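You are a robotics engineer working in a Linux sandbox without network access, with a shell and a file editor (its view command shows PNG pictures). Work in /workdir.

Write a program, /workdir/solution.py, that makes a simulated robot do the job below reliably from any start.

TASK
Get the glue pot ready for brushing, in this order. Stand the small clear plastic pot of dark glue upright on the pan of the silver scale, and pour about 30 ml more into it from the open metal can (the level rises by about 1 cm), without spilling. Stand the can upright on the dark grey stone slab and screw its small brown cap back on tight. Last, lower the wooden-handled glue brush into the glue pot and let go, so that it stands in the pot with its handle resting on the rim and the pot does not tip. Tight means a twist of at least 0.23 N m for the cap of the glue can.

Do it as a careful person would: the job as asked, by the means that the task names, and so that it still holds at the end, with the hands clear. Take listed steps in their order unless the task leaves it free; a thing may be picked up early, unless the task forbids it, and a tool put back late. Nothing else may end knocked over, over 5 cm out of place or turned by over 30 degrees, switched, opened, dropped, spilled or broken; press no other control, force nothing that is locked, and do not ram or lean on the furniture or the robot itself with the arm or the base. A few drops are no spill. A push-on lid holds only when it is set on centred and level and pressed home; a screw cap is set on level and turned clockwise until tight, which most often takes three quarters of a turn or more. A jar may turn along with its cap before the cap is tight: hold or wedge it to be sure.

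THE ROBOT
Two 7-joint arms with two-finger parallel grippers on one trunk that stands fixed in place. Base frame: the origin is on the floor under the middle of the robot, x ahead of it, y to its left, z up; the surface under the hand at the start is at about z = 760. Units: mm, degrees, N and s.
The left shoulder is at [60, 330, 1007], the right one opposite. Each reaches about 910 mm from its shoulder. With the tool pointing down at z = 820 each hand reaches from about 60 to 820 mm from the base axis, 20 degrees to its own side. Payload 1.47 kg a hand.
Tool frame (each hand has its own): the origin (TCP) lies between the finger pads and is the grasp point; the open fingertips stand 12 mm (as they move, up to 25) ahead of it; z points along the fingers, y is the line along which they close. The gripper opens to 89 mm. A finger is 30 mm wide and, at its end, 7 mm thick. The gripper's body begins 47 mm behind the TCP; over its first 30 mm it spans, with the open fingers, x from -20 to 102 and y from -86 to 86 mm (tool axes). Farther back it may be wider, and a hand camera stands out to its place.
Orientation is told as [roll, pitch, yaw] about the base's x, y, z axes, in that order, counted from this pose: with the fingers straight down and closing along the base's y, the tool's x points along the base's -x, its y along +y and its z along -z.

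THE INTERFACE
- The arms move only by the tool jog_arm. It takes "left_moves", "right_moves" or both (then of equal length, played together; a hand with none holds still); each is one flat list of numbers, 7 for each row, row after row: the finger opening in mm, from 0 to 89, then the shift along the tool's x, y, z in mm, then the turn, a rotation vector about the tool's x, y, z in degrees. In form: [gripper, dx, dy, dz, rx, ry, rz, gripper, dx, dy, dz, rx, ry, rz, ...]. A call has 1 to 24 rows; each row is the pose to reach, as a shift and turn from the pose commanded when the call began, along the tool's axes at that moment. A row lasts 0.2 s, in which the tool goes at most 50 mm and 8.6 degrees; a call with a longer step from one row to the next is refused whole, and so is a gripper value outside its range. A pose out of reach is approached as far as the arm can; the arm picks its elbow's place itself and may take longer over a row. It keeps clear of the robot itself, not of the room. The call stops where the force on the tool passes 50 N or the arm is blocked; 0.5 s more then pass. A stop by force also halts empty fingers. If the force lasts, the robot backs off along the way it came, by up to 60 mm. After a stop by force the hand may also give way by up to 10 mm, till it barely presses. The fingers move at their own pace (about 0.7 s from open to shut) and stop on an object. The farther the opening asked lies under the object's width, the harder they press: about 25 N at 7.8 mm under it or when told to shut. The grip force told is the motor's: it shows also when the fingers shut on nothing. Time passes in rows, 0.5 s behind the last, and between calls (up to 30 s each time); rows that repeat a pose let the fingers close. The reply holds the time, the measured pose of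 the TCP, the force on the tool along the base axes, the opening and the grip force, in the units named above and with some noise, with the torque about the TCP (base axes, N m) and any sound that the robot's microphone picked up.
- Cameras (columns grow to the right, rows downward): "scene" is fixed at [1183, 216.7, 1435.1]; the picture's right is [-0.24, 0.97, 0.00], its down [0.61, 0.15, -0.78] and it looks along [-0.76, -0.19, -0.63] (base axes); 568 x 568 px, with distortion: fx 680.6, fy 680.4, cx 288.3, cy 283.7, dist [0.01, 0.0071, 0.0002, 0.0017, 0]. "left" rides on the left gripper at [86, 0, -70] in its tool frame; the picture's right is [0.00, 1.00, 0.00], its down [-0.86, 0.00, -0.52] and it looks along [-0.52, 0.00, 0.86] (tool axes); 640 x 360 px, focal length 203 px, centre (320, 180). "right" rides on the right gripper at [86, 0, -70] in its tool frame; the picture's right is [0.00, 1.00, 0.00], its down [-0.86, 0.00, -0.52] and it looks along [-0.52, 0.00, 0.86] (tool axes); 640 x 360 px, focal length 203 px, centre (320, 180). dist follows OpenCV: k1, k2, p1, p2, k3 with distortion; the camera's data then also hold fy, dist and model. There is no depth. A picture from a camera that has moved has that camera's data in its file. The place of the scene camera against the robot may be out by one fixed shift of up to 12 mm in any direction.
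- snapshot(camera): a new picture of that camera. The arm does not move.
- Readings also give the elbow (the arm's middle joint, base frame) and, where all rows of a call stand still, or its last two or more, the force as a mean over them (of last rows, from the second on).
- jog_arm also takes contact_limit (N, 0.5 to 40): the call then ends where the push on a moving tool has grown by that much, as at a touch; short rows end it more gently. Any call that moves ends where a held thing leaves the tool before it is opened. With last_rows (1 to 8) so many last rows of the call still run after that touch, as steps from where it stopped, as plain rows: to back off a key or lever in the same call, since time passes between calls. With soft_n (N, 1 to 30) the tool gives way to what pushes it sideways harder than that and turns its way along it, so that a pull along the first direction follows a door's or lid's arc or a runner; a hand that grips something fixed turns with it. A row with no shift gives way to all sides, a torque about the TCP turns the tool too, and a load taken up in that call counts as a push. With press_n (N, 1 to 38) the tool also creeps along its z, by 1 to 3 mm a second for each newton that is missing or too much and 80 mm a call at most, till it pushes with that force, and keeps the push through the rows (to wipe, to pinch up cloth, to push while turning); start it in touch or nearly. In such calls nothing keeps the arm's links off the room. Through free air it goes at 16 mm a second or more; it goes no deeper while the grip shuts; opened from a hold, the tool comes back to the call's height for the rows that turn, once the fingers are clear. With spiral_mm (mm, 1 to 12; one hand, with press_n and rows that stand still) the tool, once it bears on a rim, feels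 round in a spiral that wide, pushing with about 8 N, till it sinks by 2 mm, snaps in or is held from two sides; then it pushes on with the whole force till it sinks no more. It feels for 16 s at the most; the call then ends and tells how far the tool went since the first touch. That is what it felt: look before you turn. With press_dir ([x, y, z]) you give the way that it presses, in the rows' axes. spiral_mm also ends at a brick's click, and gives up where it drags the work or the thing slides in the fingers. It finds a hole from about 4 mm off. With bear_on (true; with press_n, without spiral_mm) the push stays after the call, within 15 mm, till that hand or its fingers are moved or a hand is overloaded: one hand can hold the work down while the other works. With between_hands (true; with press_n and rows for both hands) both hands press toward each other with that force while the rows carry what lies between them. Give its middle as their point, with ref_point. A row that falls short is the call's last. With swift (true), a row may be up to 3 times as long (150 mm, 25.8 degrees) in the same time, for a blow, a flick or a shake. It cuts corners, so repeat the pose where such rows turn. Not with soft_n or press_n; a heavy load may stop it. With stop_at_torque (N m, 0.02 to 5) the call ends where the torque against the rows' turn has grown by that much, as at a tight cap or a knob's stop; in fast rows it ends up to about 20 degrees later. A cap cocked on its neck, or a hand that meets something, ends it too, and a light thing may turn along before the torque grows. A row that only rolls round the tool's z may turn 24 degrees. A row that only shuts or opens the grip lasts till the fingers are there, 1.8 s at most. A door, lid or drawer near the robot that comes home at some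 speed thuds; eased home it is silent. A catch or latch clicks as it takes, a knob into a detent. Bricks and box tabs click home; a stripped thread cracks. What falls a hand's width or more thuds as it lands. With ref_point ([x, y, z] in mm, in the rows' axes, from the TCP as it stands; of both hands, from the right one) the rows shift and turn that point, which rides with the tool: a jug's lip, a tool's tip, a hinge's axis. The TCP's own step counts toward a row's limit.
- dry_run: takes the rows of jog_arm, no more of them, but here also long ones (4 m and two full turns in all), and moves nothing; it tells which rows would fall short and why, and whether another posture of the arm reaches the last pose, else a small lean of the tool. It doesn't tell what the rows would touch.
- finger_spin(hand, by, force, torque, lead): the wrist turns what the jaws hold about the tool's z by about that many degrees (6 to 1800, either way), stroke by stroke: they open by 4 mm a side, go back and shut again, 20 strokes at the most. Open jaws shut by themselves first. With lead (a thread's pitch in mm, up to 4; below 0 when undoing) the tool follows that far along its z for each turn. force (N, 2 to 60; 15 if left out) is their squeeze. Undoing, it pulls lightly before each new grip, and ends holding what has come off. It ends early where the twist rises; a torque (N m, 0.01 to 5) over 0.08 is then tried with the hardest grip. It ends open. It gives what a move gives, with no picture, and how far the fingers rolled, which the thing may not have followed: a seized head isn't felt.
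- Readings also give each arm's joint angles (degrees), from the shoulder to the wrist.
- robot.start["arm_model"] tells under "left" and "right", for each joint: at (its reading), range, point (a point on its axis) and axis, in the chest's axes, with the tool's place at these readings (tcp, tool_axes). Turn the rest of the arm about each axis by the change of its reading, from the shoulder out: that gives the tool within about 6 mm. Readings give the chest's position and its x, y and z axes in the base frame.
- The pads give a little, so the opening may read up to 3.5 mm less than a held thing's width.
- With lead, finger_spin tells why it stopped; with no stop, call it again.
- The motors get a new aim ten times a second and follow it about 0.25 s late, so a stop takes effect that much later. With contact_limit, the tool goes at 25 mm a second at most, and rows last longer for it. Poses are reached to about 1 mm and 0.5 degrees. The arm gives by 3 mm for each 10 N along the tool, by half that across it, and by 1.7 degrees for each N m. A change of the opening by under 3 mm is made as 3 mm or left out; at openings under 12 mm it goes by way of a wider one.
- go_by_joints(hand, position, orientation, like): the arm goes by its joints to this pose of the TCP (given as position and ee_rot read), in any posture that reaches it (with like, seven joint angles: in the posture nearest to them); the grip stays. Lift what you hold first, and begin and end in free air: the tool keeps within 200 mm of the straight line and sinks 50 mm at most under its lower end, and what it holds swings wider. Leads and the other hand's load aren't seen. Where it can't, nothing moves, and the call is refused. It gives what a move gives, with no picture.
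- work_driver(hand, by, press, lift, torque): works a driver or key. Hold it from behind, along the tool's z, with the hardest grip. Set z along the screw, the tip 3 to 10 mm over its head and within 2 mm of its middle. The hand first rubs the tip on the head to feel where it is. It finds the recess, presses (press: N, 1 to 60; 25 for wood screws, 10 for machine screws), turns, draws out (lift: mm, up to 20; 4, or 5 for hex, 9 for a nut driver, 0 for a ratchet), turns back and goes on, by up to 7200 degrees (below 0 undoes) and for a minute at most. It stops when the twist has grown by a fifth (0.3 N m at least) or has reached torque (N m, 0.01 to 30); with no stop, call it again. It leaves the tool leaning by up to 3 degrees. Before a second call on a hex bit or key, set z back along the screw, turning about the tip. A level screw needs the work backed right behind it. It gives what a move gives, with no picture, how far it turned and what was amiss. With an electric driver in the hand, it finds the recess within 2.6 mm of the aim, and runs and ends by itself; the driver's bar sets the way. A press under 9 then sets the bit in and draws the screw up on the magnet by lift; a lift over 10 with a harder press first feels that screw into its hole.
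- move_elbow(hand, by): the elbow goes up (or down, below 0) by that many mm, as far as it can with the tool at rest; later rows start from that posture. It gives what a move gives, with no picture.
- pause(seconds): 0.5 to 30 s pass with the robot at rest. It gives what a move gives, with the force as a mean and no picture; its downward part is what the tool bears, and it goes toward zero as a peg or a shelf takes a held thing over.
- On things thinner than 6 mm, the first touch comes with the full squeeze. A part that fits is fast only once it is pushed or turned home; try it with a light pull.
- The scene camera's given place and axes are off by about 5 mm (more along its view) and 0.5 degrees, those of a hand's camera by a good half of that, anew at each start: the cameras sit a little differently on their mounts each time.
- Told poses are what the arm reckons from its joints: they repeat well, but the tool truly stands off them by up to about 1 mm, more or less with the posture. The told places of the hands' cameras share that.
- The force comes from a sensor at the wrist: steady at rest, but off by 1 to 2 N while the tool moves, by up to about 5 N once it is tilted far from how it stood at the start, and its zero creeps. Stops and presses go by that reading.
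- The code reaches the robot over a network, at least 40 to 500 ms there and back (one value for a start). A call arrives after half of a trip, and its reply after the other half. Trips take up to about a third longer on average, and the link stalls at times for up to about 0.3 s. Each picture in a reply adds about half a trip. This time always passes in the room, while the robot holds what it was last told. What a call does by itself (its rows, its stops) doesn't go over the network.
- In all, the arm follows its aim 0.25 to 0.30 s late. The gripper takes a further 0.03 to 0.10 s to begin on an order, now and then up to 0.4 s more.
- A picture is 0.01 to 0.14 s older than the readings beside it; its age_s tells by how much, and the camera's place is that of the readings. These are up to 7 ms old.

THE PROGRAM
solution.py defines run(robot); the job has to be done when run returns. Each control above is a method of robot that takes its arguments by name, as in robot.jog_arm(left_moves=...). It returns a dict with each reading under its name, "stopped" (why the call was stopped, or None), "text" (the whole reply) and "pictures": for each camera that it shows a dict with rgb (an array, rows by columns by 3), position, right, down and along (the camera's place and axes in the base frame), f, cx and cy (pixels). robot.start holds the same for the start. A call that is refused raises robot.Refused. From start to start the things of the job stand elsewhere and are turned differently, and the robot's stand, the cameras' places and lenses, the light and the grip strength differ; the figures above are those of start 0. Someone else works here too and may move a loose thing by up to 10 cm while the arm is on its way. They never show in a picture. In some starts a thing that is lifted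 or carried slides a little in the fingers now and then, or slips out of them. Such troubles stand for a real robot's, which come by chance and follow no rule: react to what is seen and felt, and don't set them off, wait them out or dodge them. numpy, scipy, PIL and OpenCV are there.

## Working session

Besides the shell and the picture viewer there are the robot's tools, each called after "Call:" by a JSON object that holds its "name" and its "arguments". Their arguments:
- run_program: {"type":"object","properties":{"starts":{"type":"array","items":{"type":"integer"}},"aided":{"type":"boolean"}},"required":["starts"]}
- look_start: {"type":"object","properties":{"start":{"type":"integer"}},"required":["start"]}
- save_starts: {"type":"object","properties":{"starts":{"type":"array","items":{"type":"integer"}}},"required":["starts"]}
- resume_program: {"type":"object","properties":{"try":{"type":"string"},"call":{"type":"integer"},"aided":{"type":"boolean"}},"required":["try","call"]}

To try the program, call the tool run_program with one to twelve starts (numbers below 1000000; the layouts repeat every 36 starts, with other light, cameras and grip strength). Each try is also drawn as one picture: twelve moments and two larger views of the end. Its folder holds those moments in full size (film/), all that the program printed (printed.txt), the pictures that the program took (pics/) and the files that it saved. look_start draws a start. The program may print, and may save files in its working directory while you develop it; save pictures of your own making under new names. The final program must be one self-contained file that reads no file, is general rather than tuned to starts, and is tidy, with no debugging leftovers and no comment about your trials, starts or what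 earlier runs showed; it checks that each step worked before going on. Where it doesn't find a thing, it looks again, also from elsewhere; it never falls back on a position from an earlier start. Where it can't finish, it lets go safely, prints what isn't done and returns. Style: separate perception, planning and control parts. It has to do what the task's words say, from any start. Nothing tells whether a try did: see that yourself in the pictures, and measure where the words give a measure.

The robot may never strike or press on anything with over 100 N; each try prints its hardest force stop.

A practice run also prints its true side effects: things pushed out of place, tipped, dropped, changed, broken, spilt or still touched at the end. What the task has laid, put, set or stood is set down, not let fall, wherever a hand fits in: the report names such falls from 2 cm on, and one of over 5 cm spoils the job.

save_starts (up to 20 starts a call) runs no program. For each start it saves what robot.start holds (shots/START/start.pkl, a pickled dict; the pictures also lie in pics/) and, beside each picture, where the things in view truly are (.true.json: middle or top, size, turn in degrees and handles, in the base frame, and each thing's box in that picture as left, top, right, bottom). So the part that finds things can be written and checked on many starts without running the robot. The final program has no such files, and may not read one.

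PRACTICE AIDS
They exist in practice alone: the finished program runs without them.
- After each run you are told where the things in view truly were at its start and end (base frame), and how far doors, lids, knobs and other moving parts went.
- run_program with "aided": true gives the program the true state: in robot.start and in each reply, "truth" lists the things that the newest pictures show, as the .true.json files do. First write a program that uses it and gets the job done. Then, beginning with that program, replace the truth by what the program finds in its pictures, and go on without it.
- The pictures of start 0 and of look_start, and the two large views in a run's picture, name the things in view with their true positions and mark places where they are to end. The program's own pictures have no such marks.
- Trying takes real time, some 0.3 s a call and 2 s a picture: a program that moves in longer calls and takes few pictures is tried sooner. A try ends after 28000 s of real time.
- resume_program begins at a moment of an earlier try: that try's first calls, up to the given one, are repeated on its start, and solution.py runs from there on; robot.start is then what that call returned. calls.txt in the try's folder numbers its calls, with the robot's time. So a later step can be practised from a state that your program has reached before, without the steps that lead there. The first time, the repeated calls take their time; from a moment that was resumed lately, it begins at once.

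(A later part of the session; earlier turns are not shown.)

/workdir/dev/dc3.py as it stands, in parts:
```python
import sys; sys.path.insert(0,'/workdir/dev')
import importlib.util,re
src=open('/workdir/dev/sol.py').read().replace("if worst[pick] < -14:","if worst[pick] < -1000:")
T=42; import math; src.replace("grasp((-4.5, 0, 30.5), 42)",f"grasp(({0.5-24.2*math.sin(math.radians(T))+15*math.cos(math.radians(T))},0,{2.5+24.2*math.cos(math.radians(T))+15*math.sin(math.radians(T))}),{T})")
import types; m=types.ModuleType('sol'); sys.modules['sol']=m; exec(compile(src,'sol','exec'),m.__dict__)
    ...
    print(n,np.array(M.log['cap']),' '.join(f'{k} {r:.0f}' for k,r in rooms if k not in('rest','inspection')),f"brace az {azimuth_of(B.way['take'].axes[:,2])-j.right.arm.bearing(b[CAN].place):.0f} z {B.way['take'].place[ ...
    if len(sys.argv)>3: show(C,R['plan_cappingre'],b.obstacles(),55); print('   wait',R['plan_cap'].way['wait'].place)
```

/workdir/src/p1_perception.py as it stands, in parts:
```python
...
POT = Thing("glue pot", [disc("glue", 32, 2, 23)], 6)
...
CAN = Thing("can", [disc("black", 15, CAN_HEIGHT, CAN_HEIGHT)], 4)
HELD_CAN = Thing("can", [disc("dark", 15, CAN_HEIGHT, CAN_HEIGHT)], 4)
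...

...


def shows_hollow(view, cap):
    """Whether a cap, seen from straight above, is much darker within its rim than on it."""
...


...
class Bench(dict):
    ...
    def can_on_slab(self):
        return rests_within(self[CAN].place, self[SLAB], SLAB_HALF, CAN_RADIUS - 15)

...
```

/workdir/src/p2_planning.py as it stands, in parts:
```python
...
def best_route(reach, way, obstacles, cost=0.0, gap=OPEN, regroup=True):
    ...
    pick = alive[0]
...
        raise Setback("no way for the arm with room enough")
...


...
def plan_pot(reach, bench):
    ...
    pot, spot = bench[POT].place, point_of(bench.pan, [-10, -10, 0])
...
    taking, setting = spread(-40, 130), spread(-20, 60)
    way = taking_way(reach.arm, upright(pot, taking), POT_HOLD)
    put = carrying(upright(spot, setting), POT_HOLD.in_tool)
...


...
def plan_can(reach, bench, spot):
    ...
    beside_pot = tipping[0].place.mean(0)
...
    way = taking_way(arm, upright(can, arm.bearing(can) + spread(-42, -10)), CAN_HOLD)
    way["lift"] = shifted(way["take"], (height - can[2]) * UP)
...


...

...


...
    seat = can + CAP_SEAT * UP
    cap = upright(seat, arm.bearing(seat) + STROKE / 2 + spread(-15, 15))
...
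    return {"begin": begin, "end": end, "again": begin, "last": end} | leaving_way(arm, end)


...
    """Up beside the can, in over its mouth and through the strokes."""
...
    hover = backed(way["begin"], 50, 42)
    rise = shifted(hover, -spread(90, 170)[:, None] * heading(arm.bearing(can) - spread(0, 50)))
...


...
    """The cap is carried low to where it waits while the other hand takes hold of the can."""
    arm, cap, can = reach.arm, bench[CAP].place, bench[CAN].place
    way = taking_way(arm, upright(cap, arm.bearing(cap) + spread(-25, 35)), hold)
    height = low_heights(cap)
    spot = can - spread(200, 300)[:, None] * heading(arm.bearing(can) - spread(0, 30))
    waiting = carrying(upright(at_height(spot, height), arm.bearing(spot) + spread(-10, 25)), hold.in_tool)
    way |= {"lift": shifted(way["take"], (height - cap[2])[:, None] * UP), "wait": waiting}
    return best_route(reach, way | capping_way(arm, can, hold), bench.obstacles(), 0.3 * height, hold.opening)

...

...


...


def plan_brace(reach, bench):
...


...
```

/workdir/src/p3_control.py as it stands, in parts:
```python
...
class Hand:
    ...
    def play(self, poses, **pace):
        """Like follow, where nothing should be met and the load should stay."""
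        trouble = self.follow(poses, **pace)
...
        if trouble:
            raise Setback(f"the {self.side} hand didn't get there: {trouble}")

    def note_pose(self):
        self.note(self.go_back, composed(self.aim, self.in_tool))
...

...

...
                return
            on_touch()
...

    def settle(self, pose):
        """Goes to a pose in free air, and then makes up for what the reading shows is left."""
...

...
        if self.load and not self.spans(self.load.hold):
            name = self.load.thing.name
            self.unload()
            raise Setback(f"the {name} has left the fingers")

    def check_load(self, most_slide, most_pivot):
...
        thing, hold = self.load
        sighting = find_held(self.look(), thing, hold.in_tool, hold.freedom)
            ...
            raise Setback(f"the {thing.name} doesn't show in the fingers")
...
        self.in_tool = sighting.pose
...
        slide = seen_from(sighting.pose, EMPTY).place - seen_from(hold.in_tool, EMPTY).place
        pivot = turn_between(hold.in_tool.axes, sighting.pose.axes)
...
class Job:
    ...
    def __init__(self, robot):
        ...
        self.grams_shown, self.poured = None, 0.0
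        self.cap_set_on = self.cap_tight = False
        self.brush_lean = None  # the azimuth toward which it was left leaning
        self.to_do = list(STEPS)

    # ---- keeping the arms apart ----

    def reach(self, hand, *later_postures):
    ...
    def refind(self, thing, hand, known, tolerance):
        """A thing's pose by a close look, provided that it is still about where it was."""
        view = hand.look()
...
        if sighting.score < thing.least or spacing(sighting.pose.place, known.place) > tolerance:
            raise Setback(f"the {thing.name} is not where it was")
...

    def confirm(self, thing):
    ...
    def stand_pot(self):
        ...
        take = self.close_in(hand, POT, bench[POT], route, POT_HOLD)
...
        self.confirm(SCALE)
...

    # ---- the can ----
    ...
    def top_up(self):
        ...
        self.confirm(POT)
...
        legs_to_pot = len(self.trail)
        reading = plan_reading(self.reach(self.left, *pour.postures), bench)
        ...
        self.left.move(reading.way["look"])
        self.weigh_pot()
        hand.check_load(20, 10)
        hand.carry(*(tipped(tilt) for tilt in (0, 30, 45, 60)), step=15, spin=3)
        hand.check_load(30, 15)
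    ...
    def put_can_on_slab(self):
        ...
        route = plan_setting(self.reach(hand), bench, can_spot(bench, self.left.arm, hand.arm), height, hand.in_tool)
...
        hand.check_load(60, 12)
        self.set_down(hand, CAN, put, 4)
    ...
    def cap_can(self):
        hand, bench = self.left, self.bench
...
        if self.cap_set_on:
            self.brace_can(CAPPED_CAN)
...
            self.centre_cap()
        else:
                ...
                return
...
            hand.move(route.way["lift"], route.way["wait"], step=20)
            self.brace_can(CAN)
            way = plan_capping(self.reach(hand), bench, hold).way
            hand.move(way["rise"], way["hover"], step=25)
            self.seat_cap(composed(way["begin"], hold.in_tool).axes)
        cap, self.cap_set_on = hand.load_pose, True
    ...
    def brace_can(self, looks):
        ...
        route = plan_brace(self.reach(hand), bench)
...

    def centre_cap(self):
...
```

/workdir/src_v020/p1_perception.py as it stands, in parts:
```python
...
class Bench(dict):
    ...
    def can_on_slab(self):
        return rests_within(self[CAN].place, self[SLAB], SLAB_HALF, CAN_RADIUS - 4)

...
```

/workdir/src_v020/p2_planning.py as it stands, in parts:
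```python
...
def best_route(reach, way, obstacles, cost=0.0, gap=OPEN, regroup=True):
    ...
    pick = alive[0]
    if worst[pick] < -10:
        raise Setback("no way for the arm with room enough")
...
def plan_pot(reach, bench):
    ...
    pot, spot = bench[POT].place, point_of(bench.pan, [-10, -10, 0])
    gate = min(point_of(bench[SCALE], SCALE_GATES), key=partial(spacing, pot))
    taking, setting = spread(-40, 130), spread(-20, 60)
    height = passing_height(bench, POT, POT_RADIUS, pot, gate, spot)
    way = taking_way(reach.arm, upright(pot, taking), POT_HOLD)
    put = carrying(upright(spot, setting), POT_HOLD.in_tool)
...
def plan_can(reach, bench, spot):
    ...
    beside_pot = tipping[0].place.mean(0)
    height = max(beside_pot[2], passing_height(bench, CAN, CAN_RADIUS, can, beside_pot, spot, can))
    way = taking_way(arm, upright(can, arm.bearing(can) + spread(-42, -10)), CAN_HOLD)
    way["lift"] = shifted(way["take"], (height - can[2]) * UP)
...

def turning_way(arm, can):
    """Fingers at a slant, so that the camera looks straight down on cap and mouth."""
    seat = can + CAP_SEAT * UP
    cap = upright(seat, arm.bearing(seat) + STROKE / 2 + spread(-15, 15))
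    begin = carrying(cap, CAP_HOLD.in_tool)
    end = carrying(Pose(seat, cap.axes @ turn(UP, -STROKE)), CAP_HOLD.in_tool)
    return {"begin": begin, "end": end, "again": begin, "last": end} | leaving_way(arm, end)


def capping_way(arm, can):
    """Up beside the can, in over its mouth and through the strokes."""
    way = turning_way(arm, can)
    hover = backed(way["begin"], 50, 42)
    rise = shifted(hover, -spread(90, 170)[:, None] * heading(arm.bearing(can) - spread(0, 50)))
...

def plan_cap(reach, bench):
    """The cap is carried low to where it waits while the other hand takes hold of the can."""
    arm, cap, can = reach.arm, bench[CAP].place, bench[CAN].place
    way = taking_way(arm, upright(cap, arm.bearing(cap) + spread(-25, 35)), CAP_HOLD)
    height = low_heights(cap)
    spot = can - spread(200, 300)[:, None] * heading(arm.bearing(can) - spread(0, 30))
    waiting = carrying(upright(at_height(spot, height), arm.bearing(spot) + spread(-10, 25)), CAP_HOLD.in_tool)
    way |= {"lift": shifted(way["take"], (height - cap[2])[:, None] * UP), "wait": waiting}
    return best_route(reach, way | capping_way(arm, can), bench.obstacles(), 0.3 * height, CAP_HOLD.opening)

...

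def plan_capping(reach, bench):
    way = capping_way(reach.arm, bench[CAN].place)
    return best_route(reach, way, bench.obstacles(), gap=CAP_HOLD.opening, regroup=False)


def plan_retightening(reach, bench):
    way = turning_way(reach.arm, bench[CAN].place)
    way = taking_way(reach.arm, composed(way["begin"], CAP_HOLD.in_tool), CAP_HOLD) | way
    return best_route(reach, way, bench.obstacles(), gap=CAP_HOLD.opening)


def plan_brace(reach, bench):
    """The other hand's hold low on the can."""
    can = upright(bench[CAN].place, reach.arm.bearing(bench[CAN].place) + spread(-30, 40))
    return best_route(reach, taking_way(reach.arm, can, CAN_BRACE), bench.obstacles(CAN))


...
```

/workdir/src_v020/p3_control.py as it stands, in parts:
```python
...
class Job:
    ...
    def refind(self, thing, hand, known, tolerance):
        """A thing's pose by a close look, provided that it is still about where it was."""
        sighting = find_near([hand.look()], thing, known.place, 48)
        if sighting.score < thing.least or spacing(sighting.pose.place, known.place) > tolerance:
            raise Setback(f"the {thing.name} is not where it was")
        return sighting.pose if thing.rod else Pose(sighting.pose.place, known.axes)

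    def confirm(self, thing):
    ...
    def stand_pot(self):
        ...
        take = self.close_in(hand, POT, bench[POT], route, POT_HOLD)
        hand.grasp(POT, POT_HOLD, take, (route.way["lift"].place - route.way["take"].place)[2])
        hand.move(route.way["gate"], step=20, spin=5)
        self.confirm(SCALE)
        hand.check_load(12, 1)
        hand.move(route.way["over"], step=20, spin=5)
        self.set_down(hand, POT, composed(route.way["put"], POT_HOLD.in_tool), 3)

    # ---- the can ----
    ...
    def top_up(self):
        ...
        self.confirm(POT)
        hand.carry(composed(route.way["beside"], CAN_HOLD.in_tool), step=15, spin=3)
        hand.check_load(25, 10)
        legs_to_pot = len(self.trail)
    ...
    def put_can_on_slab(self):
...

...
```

```bash
cd /workdir; cp -r src src_v020; cat > /tmp/e1.py <<'EOF'
import sys; sys.path.insert(0,'/workdir/dev')
from ed import sub
sub('src/p1_perception.py',[
('''CAN = Thing("can", [disc("black"''','''HELD_POT = Thing("glue pot", POT.parts, 6, least=0.2)
CAN = Thing("can", [disc("black"'''),
("SLAB_HALF, CAN_RADIUS - 4)","SLAB_HALF, CAN_RADIUS - 15)"),
('''def shows_hollow(''','''def corrected(view, thing, known, sighting):
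    """A thing's pose by a new sighting; a flat look tells only how far aside it is."""
    sight_line = known.place + thing.parts[0].high * UP - view.place
    shift, along = sighting.pose.place - known.place, heading(azimuth_of(sight_line))
    if spacing(sight_line, 0) > -1.4 * sight_line[2]:
        shift -= along * (along @ shift)
    return Pose(known.place + shift, sighting.pose.axes if thing.rod else known.axes)


def shows_hollow('''),
])
sub('src/p2_planning.py',[
('''    gate = min(point_of(bench[SCALE], SCALE_GATES), key=partial(spacing, pot))
    taking, setting = spread(-40, 130), spread(-20, 60)
    height = passing_height(bench, POT, POT_RADIUS, pot, gate, spot)
''','''    gates = point_of(bench[SCALE], SCALE_GATES)
    heights = np.array([passing_height(bench, POT, POT_RADIUS, pot, gate, spot) for gate in gates])
    gate, height = gates[np.argmin(spacing(gates, pot) + 20 * heights)], heights.min()
    taking, setting = spread(-40, 130), spread(-20, 60)
'''),
("    height = max(beside_pot[2], passing_height(bench, CAN, CAN_RADIUS, can, beside_pot, spot, can))\n",
 "    height = passing_height(bench, CAN, CAN_RADIUS, can, beside_pot, spot, can)\n"),
('''def turning_way(arm, can):
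    """Fingers at a slant, so that the camera looks straight down on cap and mouth."""
    seat = can + CAP_SEAT * UP
    cap = upright(seat, arm.bearing(seat) + STROKE / 2 + spread(-15, 15))
    begin = carrying(cap, CAP_HOLD.in_tool)
    end = carrying(Pose(seat, cap.axes @ turn(UP, -STROKE)), CAP_HOLD.in_tool)
''','''def cap_hold(arm, can):
    """Fingers at a slant, so that the camera looks down on cap and mouth; flatter for a far can."""
    far = ramp(spacing(can, arm.shoulder), 800, 860)
    return CAP_HOLD._replace(in_tool=grasp((-4.5 - 4 * far, 0, 30.5 - far), 42 + 8 * far))


def turning_way(arm, can, hold):
    seat = can + CAP_SEAT * UP
    cap = upright(seat, arm.bearing(seat) + STROKE / 2 + spread(-15, 15))
    begin = carrying(cap, hold.in_tool)
    end = carrying(Pose(seat, cap.axes @ turn(UP, -STROKE)), hold.in_tool)
'''),
('''def capping_way(arm, can):
    """Up beside the can, in over its mouth and through the strokes."""
    way = turning_way(arm, can)
''','''def capping_way(arm, can, hold):
    """Up beside the can, in over its mouth and through the strokes."""
    way = turning_way(arm, can, hold)
'''),
("def plan_cap(reach, bench):","def plan_cap(reach, bench, hold):"),
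("spread(-25, 35)), CAP_HOLD)","spread(-25, 35)), hold)"),
("spread(-10, 25)), CAP_HOLD.in_tool)","spread(-10, 25)), hold.in_tool)"),
("way | capping_way(arm, can), bench.obstacles(), 0.3 * height, CAP_HOLD.opening)","way | capping_way(arm, can, hold), bench.obstacles(), 0.3 * height, hold.opening)"),
('''def plan_capping(reach, bench):
    way = capping_way(reach.arm, bench[CAN].place)
    return best_route(reach, way, bench.obstacles(), gap=CAP_HOLD.opening, regroup=False)
''','''def plan_capping(reach, bench, hold):
    way = capping_way(reach.arm, bench[CAN].place, hold)
    return best_route(reach, way, bench.obstacles(), gap=hold.opening, regroup=False)
'''),
('''def plan_retightening(reach, bench):
    way = turning_way(reach.arm, bench[CAN].place)
    way = taking_way(reach.arm, composed(way["begin"], CAP_HOLD.in_tool), CAP_HOLD) | way
    return best_route(reach, way, bench.obstacles(), gap=CAP_HOLD.opening)
''','''def plan_retightening(reach, bench, hold):
    way = turning_way(reach.arm, bench[CAN].place, hold)
    way = taking_way(reach.arm, composed(way["begin"], hold.in_tool), hold) | way
    return best_route(reach, way, bench.obstacles(), gap=hold.opening)
'''),
('''    """The other hand's hold low on the can."""
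    can = upright(bench[CAN].place, reach.arm.bearing(bench[CAN].place) + spread(-30, 40))
    return best_route(reach, taking_way(reach.arm, can, CAN_BRACE), bench.obstacles(CAN))
''','''    """The other hand's hold on the can, as low as the slab allows."""
    foot, lower = bench[CAN].place, spread(-10, 18).clip(0)
    can = upright(foot - lower[:, None] * UP, reach.arm.bearing(foot) + spread(-30, 40))
    return best_route(reach, taking_way(reach.arm, can, CAN_BRACE), bench.obstacles(CAN), -lower)
'''),
("    if worst[pick] < -10:","    if worst[pick] < -14:"),
])
sub('src/p3_control.py',[
('''    def settle(self, pose):''','''    def convey(self, pose, force):
        """Brings the load to a pose slowly, so that it is felt if it slides and meets something."""
        self.note(self.creep, composed(self.aim, self.in_tool), force, partial(self.check_load, 90, 30))
        self.creep(pose, force, partial(self.check_load, 15, 10))

    def creep(self, pose, force, on_touch):
        for _ in range(4):
            touched = self.follow([carrying(pose, self.in_tool)], step=5, spin=4, contact_limit=force)
            self.feel_load()
            if not touched:
                return
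            on_touch()
        raise Setback(f"something is in the way of the {self.load.thing.name}")

    def settle(self, pose):'''),
('''        trouble = self.follow(poses, **pace)
        if self.load and not self.spans(self.load.hold):
            name = self.load.thing.name
            self.unload()
            raise Setback(f"the {name} has left the fingers")
''','''        trouble = self.follow(poses, **pace)
        self.feel_load()
'''),
('''    def check_load(self, most_slide, most_pivot):
        """Looks where the load sits in the fingers now; too far a move calls for a new grasp."""
''','''    def feel_load(self):
        if self.load and not self.spans(self.load.hold):
            name = self.load.thing.name
            self.unload()
            raise Setback(f"the {name} has left the fingers")

    def check_load(self, most_slide, most_pivot):
        """Looks where the load sits in the fingers and makes up for it; a far move is a setback."""
'''),
('''        self.in_tool = sighting.pose
''','''        made_up = carrying(composed(self.aim, self.in_tool), sighting.pose)
        self.in_tool = sighting.pose
        if made_up.place[2] > self.aim.place[2] + 8:
            self.play([made_up], step=10, spin=4)
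'''),
('''        sighting = find_near([hand.look()], thing, known.place, 48)
''','''        view = hand.look()
        sighting = find_near([view], thing, known.place, 48)
'''),
('''        return sighting.pose if thing.rod else Pose(sighting.pose.place, known.axes)
''','''        return corrected(view, thing, known, sighting)
'''),
('''        hand.grasp(POT, POT_HOLD, take, (route.way["lift"].place - route.way["take"].place)[2])
        hand.move(route.way["gate"], step=20, spin=5)
        self.confirm(SCALE)
        hand.check_load(12, 1)
        hand.move(route.way["over"], step=20, spin=5)
        self.set_down(hand, POT, composed(route.way["put"], POT_HOLD.in_tool), 3)
''','''        gate, over, put = (composed(route.way[name], POT_HOLD.in_tool) for name in ("gate", "over", "put"))
        hand.grasp(HELD_POT, POT_HOLD, take, gate.place[2] - bench[POT].place[2])
        hand.convey(gate, 2)
        self.confirm(SCALE)
        hand.check_load(15, 1)
        hand.convey(over, 2)
        self.set_down(hand, POT, put, 3)
'''),
('''        hand.carry(composed(route.way["beside"], CAN_HOLD.in_tool), step=15, spin=3)
        hand.check_load(25, 10)
''','''        hand.convey(composed(route.way["beside"], CAN_HOLD.in_tool), 3)
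'''),
('''        self.weigh_pot()
        hand.carry(*(tipped''','''        self.weigh_pot()
        hand.check_load(20, 10)
        hand.carry(*(tipped'''),
('''        put = composed(route.way["put"], hand.in_tool)
        hand.move(route.way["over"], step=15, spin=3)
''','''        over, put = (composed(route.way[name], hand.in_tool) for name in ("over", "put"))
        hand.convey(over, 3)
'''),
('''        self.cap_tight = False
        if self.cap_set_on:
            self.brace_can(CAPPED_CAN)
            route = plan_retightening(self.reach(hand), bench)
            hand.grasp(CAP, CAP_HOLD, self.close_in(hand, CAPPED_CAN, bench[CAN], route, CAP_HOLD), 0)
''','''        hold, self.cap_tight = cap_hold(hand.arm, bench[CAN].place), False
        if self.cap_set_on:
            self.brace_can(CAPPED_CAN)
            route = plan_retightening(self.reach(hand), bench, hold)
            hand.grasp(CAP, hold, self.close_in(hand, CAPPED_CAN, bench[CAN], route, hold), 0)
'''),
('''            route = plan_cap(self.reach(hand), bench)
            hand.grasp(CAP, CAP_HOLD, self.close_in(hand, CAP, bench[CAP], route, CAP_HOLD), 20)
''','''            route = plan_cap(self.reach(hand), bench, hold)
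            hand.grasp(CAP, hold, self.close_in(hand, CAP, bench[CAP], route, hold), 20)
'''),
('''plan_capping(self.reach(hand), bench).way''','''plan_capping(self.reach(hand), bench, hold).way'''),
('''composed(way["begin"], CAP_HOLD.in_tool).axes''','''composed(way["begin"], hold.in_tool).axes'''),
('''        hand.shut_on(CAN, CAN_BRACE, self.close_in(hand, looks, bench[CAN], route, CAN_BRACE))
''','''        take = self.close_in(hand, looks, bench[CAN], route, CAN_BRACE)
        hand.shut_on(CAN, CAN_BRACE, take)
        bench[CAN] = shifted(bench[CAN], take.place - route.way["take"].place)
'''),
])
sub('dev/dc3.py',[('if worst[pick] < -10:','if worst[pick] < -14:'),('T=float(sys.argv[3]); import math; src=src.replace','T=42; import math; src.replace'),("len(sys.argv)>4","len(sys.argv)>3"),
 ("""{azimuth_of(B.way['take'].axes[:,2])-j.right.arm.bearing(b[CAN].place):.0f}\"""","""{azimuth_of(B.way['take'].axes[:,2])-j.right.arm.bearing(b[CAN].place):.0f} z {B.way['take'].place[2]-790:.0f}\"""")])
EOF
python3 /tmp/e1.py; sh dev/build.sh full; (OMP_NUM_THREADS=1 python3 dev/dc3.py "[19,13,12,24,0,3,7,16,18,27]" "[10,0,0]" > /tmp/ta.txt 2>&1 &) ; OMP_NUM_THREADS=1 python3 dev/dc3.py "[19,13,12,24,0,3,7,16,18,27]" "[-5,0,0]" 2>&1 | cut -c1-170; sleep 3; echo; cut -c1-170 /tmp/ta.txt
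```

```text
19 [26. 19. 25.] cap 16 brace 24 capping 14 brace az 18 z 39 [  30.   74.  -17.   51.  145.   36. -136.] begin 17 [ 20.  52.   4.  59. -36.  28.  44.]
13 [27. 18. 23.] cap 18 brace 25 capping 19 brace az 19 z 39 [  28.   62.  -11.   71.  146.   44. -147.] begin 12 [ 40.  46. -25.  73.  12.  23.   9.]
12 [26. 17. 25.] cap 19 brace 25 capping 20 brace az 27 z 38 [  36.   68.  -25.   66.  142.   53. -132.] begin 40 [  -5.   71.   83.   59. -110.   82.   76.]
24 [28. 18. 25.] cap 16 brace 26 capping 13 brace az 39 z 38 [   1.   73.   36.   62.   84.   37. -136.] begin 31 [ 37.  37. -17.  81. -27.  32.  57.]
0 [22. 33. 21.] cap 16 brace 24 capping 3 brace az 20 z 54 [  48.   48.  -30.  103.  154.   60. -145.] begin 20 [ -6.  33.  43.  94. -69.  36.  68.]
3 [25. 19. 20.] cap 23 brace 25 capping 17 brace az 21 z 39 [  33.   47.  -18.  102.  150.   59. -152.] begin 31 [  -9.   72.   90.   77. -112.   80.   73.]
7 [23. 35. 24.] cap 20 brace 25 capping 8 brace az 40 z 55 [ 146.  -84. -106.   92.   50.   11. -137.] begin 17 [ -17.   73.   91.   83. -110.   71.   61.]
16 [22. 34. 14.] cap 19 brace 28 capping 12 brace az -25 z 55 [ 157.  -60. -121.  120. -161.   81.  130.] begin 39 [  0.  56.  70.  77. -94.  73.  84.]
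18 [24. 35. 25.] cap 18 brace 25 capping 7 brace az 38 z 55 [  43.   47.  -30.  105.  130.   77. -142.] begin 20 [ -36.   58.   90.  108. -100.   66.   77.]
27 [25. 21. 20.] cap 21 brace 25 capping 13 brace az 21 z 42 [  46.   48.  -37.  112.  155.   69. -145.] begin 32 [   2.   63.   75.   69. -100.   71.   73.]

19 [22. 27. 16.] cap 12 brace 25 capping 2 brace az 20 z 47 [  21.   79.    2.   38.  126.   29. -135.] begin 24 [ 12.  61.  29.  46. -68.  43.  59.]
13 [29. 20. 25.] cap 18 brace 22 capping 18 brace az -20 z 40 [  19.   66.   18.   66. -147.   44.  140.] begin 18 [ 28.  47.  -8.  67. -21.  26.  37.]
12 [25. 23. 25.] cap 19 brace 25 capping 17 brace az 20 z 43 [  28.   66.   -8.   62.  141.   40. -143.] begin 40 [  -1.   72.   82.   52. -111.   81.   73.]
24 [29. 18. 25.] cap 17 brace 26 capping 14 brace az 39 z 38 [   2.   76.   36.   56.   81.   37. -133.] begin 21 [ 30.  37. -11.  81. -23.  25.  42.]
0 [21. 35. 24.] cap 17 brace 20 capping 3 brace az 26 z 55 [  32.   48.  -15.   96.  140.   58. -148.] begin 22 [ -6.  36.  44.  89. -70.  40.  69.]
3 [24. 22. 16.] cap 23 brace 24 capping 14 brace az 16 z 42 [  41.   50.  -26.  100.  159.   56. -149.] begin 30 [  -7.   73.   89.   73. -112.   79.   71.]
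7 [22. 35. 25.] cap 20 brace 21 capping 7 brace az 29 z 55 [  27.   49.  -15.   94.  136.   59. -145.] begin 12 [ -17.   75.   92.   80. -109.   67.   54.]
16 [22. 35. 25.] cap 19 brace 19 capping 6 brace az 37 z 55 [  28.   44.  -24.  108.  129.   74. -146.] begin 22 [ -8.  58.  74.  82. -94.  60.  69.]
18 [24. 35. 25.] cap 18 brace 23 capping 7 brace az 38 z 55 [  42.   49.  -29.  102.  130.   76. -141.] begin 20 [ -34.   59.   89.  105. -101.   66.   75.]
27 [25. 21. 20.] cap 21 brace 25 capping 13 brace az 21 z 42 [  45.   50.  -37.  109.  155.   67. -143.] begin 32 [   4.   65.   74.   64. -100.   71.   71.]
```

```bash
cd /workdir; (OMP_NUM_THREADS=1 python3 dev/mock.py "[18,21,26,11,9]" > /tmp/m0.txt 2>&1 &); OMP_NUM_THREADS=1 python3 dev/mock.py "[19,15,5,32,14]" 2>&1 | cut -c1-220; sleep 5; cut -c1-220 /tmp/m0.txt
```

```text
Done: the pot has had 30 ml of glue.
19 t312 d_pot[263.  83.  24.] op_up[57. 43. 18.] p_can[27. 19. 20.] brush[267.  71.  25.] | pot 49 can 33 az 11 reading 49 setting 41 inspection 48 cap 13 brace 25 capping 10 brush 44 dip 50 17s
Done: the pot has had 30 ml of glue.
15 t301 d_pot[386.  83.  25.] op_up[96. 43. 19.] p_can[21. 35. 18.] brush[189.  71.  25.] | pot 49 can 37 az 11 reading 49 setting 46 inspection 48 cap 18 brace 34 capping 10 brush 2 dip 50 17s
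Done: the pot has had 30 ml of glue.
5 t304 d_pot[405.  83.  25.] op_up[57. 43. 18.] p_can[23. 35. 20.] brush[157.  72.  25.] | pot 49 can 35 az 22 reading 49 setting 47 inspection 44 cap 18 brace 26 capping 7 brush 47 dip 50 17s
Done: the pot has had 30 ml of glue.
32 t308 d_pot[327.  83.  25.] op_up[60. 43. 15.] p_can[37. 19. 19.] brush[221.  71.  25.] | pot 49 can 31 az 10 reading 49 setting 45 inspection 48 cap 19 brace 38 capping 22 brush 45 dip 47 17s
Done: the pot has had 30 ml of glue.
14 t303 d_pot[466.  83.  25.] op_up[57. 43. 19.] p_can[26. 35. 25.] brush[206.  71.  25.] | pot 47 can 32 az 19 reading 50 setting 45 inspection 43 cap 18 brace 42 capping 16 brush 42 dip 44 14s
Done: the pot has had 30 ml of glue.
18 t310 d_pot[331.  83.  25.] op_up[57. 43. 21.] p_can[24. 35. 18.] brush[185.  71.  25.] | pot 41 can 37 az 23 reading 49 setting 50 inspection 48 cap 16 brace 25 capping 4 brush 46 dip 50 17s
Done: the pot has had 30 ml of glue.
21 t309 d_pot[292.  83.  25.] op_up[57. 43. 18.] p_can[22. 35. 20.] brush[279.  71.  25.] | pot 46 can 36 az 22 reading 49 setting 50 inspection 48 cap 18 brace 25 capping 4 brush 47 dip 50 17s
Done: the pot has had 30 ml of glue.
26 t319 d_pot[318.  83.  25.] op_up[57. 43. 18.] p_can[24. 34. 19.] brush[227.  71.  25.] | pot 45 can 36 az 19 reading 49 setting 50 inspection 47 cap 19 brace 36 capping 16 brush 45 dip 50 14s
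Done: the pot has had 30 ml of glue.
11 t306 d_pot[302.  83.  24.] op_up[60. 43. 21.] p_can[27. 17. 25.] brush[212.  71.  21.] | pot 48 can 31 az 20 reading 49 setting 47 inspection 48 cap 18 brace 26 capping 17 brush 39 dip 39 14s
Done: the pot has had 30 ml of glue.
9 t313 d_pot[301.  83.  25.] op_up[57. 43. 18.] p_can[27. 30. 25.] brush[299.  71.  25.] | pot 47 can 36 az 12 reading 50 setting 50 inspection 48 cap 18 brace 42 capping 21 brush 46 dip 50 17s
```

Call:
{"name": "run_program", "arguments": {"starts": [18,19,9,15], "aided": true}}

```text
start 18: the program ran to its end; ended at 454 s after 250 calls; force stops 0; side effects: none; picture: runs/021_start18/film.png
truly, at the start (base frame, mm): glue pot middle [455.0, 119.0, 791.0], turned 14.0 degrees; glue scale pan top [618.0, 270.0, 778.0], turned -90.0 degrees; refill can of glue middle [475.0, 2.0, 843.0], turned -178.0 degrees; granite slab top [651.0, 39.0, 789.0], turned -100.0 degrees; glue brush middle [545.0, -180.0, 765.0], turned 90.0 degrees; glue pot top [455.0, 119.0, 764.0], turned 14.0 degrees; cap of the glue can middle [430.0, -180.0, 767.0], turned 90.0 degrees; blunt bone folder middle [630.0, -320.0, 763.0], turned 102.0 degrees; crepe rubber block middle [390.0, -430.0, 769.0], turned 90.0 degrees; nozzle cap of the new glue bottle middle [370.0, -550.0, 898.0], turned 90.0 degrees; glue scale tare button middle [514.0, 215.0, 779.0], slid to -0.0 (shut 0.0, open 2.0); lid of the glue pot middle [390.0, 330.0, 766.0], turned 90.0 degrees; granite slab middle [651.0, 39.0, 775.0], turned -100.0 degrees; new glue bottle middle [370.0, -550.0, 819.0], turned 90.0 degrees
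truly, at the end (base frame, mm): glue pot middle [607.0, 262.0, 809.0], turned 34.0 degrees; glue scale pan top [618.0, 270.0, 778.0], turned -90.0 degrees; refill can of glue middle [656.0, 43.0, 873.0], turned -178.0 degrees; glue brush middle [607.0, 291.0, 849.0], turned 128.0 degrees; glue pot top [607.0, 262.0, 782.0], turned 34.0 degrees; nozzle cap of the new glue bottle middle [370.0, -550.0, 898.0], turned 90.0 degrees; cap of the glue can middle [656.0, 43.0, 951.0], turned -150.0 degrees; crepe rubber block middle [390.0, -430.0, 769.0], turned 90.0 degrees; new glue bottle middle [370.0, -550.0, 819.0], turned 90.0 degrees; glue scale tare button middle [514.0, 215.0, 779.0], slid to -0.0 (shut 0.0, open 2.0); glue scale middle [600.0, 270.0, 769.0], turned -90.0 degrees; lid of the glue pot middle [390.0, 330.0, 766.0], turned 90.0 degrees; sponge middle [500.0, -600.0, 776.0]; blunt bone folder middle [630.0, -320.0, 763.0], turned 102.0 degrees
truly, parts that move: glue scale tare button slides from 0 (shut) to 2 (open) mm: -0 at the start, -0 to -0 on the way, -0 at the end
Setback: the brush has left the fingers.
Done: the pot has had 29 ml of glue.
real 1031

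start 19: the program ran to its end; ended at 467 s after 290 calls; force stops 0; side effects: none; picture: runs/021_start19/film.png
truly, at the start (base frame, mm): glue pot middle [482.0, 17.0, 791.0], turned 71.0 degrees; glue scale pan top [668.0, 220.0, 778.0], turned -90.0 degrees; refill can of glue middle [569.0, -112.0, 843.0], turned -36.0 degrees; granite slab top [908.0, 77.0, 789.0], turned -9.0 degrees; glue brush middle [595.0, -230.0, 765.0], turned 90.0 degrees; glue pot top [482.0, 17.0, 764.0], turned 71.0 degrees; cap of the glue can middle [480.0, -230.0, 767.0], turned 90.0 degrees; glue scale tare button middle [564.0, 165.0, 779.0], slid to -0.0 (shut 0.0, open 2.0); lid of the glue pot middle [440.0, 280.0, 766.0], turned 90.0 degrees; crepe rubber block middle [440.0, -480.0, 769.0], turned 90.0 degrees; nozzle cap of the new glue bottle middle [420.0, -600.0, 898.0], turned 90.0 degrees; glue scale middle [650.0, 220.0, 769.0], turned -90.0 degrees
truly, at the end (base frame, mm): glue pot middle [661.0, 212.0, 809.0], turned 108.0 degrees; glue scale pan top [668.0, 220.0, 778.0], turned -90.0 degrees; refill can of glue middle [859.0, 37.0, 873.0], turned -25.0 degrees; granite slab top [908.0, 77.0, 789.0], turned -9.0 degrees; glue brush middle [644.0, 236.0, 848.0], turned 121.0 degrees; glue pot top [661.0, 212.0, 782.0], turned 108.0 degrees; nozzle cap of the new glue bottle middle [420.0, -600.0, 898.0], turned 90.0 degrees; crepe rubber block middle [440.0, -480.0, 769.0], turned 90.0 degrees; lid of the glue pot middle [440.0, 280.0, 766.0], turned 90.0 degrees; glue scale tare button middle [564.0, 165.0, 779.0], slid to -0.0 (shut 0.0, open 2.0); new glue bottle middle [420.0, -600.0, 819.0], turned 90.0 degrees; glue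 scale middle [650.0, 220.0, 769.0], turned -90.0 degrees
truly, parts that move: glue scale tare button slides from 0 (shut) to 2 (open) mm: -0 at the start, -0 to -0 on the way, -0 at the end
Setback: the can has moved in the fingers.
Setback: the can has moved in the fingers.
Done: the pot has had 30 ml of glue.
real 1080

start 9: the program ran to its end; ended at 389 s after 227 calls; force stops 0; side effects: none; picture: runs/021_start9/film.png
truly, at the start (base frame, mm): glue pot middle [472.0, 63.0, 791.0], turned -109.0 degrees; glue scale pan top [668.0, 170.0, 778.0], turned -90.0 degrees; refill can of glue middle [516.0, -193.0, 843.0], turned -91.0 degrees; granite slab top [743.0, -108.0, 789.0], turned 161.0 degrees; glue brush middle [595.0, -280.0, 765.0], turned 90.0 degrees; glue pot top [472.0, 63.0, 764.0], turned -109.0 degrees; cap of the glue can middle [480.0, -280.0, 767.0], turned 90.0 degrees; glue scale tare button middle [564.0, 115.0, 779.0], slid to -0.0 (shut 0.0, open 2.0); lid of the glue pot middle [440.0, 230.0, 766.0], turned 90.0 degrees; crepe rubber block middle [440.0, -530.0, 769.0], turned 90.0 degrees; glue scale middle [650.0, 170.0, 769.0], turned -90.0 degrees; nozzle cap of the new glue bottle middle [420.0, -650.0, 898.0], turned 90.0 degrees
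truly, at the end (base frame, mm): glue pot middle [659.0, 162.0, 809.0], turned -113.0 degrees; glue scale pan top [668.0, 170.0, 778.0], turned -90.0 degrees; refill can of glue middle [692.0, -83.0, 873.0], turned -77.0 degrees; granite slab top [743.0, -108.0, 789.0], turned 161.0 degrees; glue brush middle [638.0, 182.0, 847.0], turned 132.0 degrees; glue pot top [659.0, 162.0, 782.0], turned -113.0 degrees; nozzle cap of the new glue bottle middle [420.0, -650.0, 898.0], turned 90.0 degrees; lid of the glue pot middle [440.0, 230.0, 766.0], turned 90.0 degrees; crepe rubber block middle [440.0, -530.0, 769.0], turned 90.0 degrees; glue scale tare button middle [564.0, 115.0, 779.0], slid to -0.0 (shut 0.0, open 2.0); glue scale middle [650.0, 170.0, 769.0], turned -90.0 degrees; new glue bottle middle [420.0, -650.0, 819.0], turned 90.0 degrees; cap of the glue can middle [692.0, -83.0, 951.0], turned -136.0 degrees
truly, parts that move: glue scale tare button slides from 0 (shut) to 2 (open) mm: -0 at the start, -0 to -0 on the way, -0 at the end
Done: the pot has had 32 ml of glue.
real 934

start 15: the program ran to its end; ended at 1282 s after 822 calls; force stops 1, the hardest at 50 N; side effects: none; picture: runs/021_start15/film.png
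truly, at the start (base frame, mm): glue pot middle [476.0, 154.0, 791.0], turned -149.0 degrees; glue scale pan top [668.0, 220.0, 778.0], turned -90.0 degrees; refill can of glue middle [503.0, -1.0, 843.0], turned 135.0 degrees; granite slab top [697.0, -103.0, 789.0], turned 0.0 degrees; glue brush middle [595.0, -230.0, 765.0], turned 90.0 degrees; glue pot top [476.0, 154.0, 764.0], turned -149.0 degrees; cap of the glue can middle [480.0, -230.0, 767.0], turned 90.0 degrees; lid of the glue pot middle [440.0, 280.0, 766.0], turned 90.0 degrees; glue scale tare button middle [564.0, 165.0, 779.0], slid to -0.0 (shut 0.0, open 2.0); glue scale middle [650.0, 220.0, 769.0], turned -90.0 degrees; granite slab middle [697.0, -103.0, 775.0], turned 0.0 degrees; crepe rubber block middle [440.0, -480.0, 769.0], turned 90.0 degrees; blunt bone folder middle [680.0, -370.0, 763.0], turned 102.0 degrees
truly, at the end (base frame, mm): glue pot middle [659.0, 209.0, 809.0], turned -148.0 degrees; glue scale pan top [668.0, 220.0, 778.0], turned -90.0 degrees; refill can of glue middle [687.0, -98.0, 873.0], turned 121.0 degrees; glue brush middle [595.0, -230.0, 765.0], turned 90.0 degrees; glue pot top [659.0, 209.0, 782.0], turned -148.0 degrees; nozzle cap of the new glue bottle middle [420.0, -600.0, 898.0], turned 90.0 degrees; crepe rubber block middle [440.0, -480.0, 769.0], turned 90.0 degrees; lid of the glue pot middle [440.0, 280.0, 766.0], turned 90.0 degrees; new glue bottle middle [420.0, -600.0, 819.0], turned 90.0 degrees; cap of the glue can middle [687.0, -98.0, 951.0], turned -124.0 degrees
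truly, parts that move: glue scale tare button slides from 0 (shut) to 2 (open) mm: -0 at the start, -0 to -0 on the way, -0 at the end
Setback: the can has moved in the fingers.
Setback: the fingers met something on their way round the brush.
Setback: the fingers met something on their way round the brush.
Setback: the fingers met something on their way round the brush.
Setback: the fingers met something on their way round the brush.
Setback: the fingers met something on their way round the brush.
Setback: the fingers met something on their way round the brush.
Setback: the fingers met something on their way round the brush.
Setback: the fingers met something on their way round the brush.
Setback: the fingers met something on their way round the brush.
Setback: the fingers met something on their way round the brush.
Setback: the fingers met something on their way round the brush.
Setback: the fingers met something on their way round the brush.
Setback: the fingers met something on their way round the brush.
Setback: the fingers met something on their way round the brush.
Setback: the fingers met something on their way round the brush.
Setback: the fingers met something on their way round the brush.
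Setback: the fingers met something on their way round the brush.
Setback: the fingers met something on their way round the brush.
Setback: the fingers met something on their way round the brush.
Setback: the fingers met something on their way round the brush.
Setback: the right hand didn't get there: stopped in row 1 (right hand): the force on the tool passed its limit at 50 N (the readings are from after the stop); the commanded pose is now the measured one.
Setback: the fingers met something on their way round the brush.
Setback: the fingers met something on their way round the brush.
Setback: the fingers met something on their way round the brush.
Setback: the fingers met something on their way round the brush.
Setback: the fingers met something on their way round the brush.
Not done: stand the brush in the pot
real 2367
```

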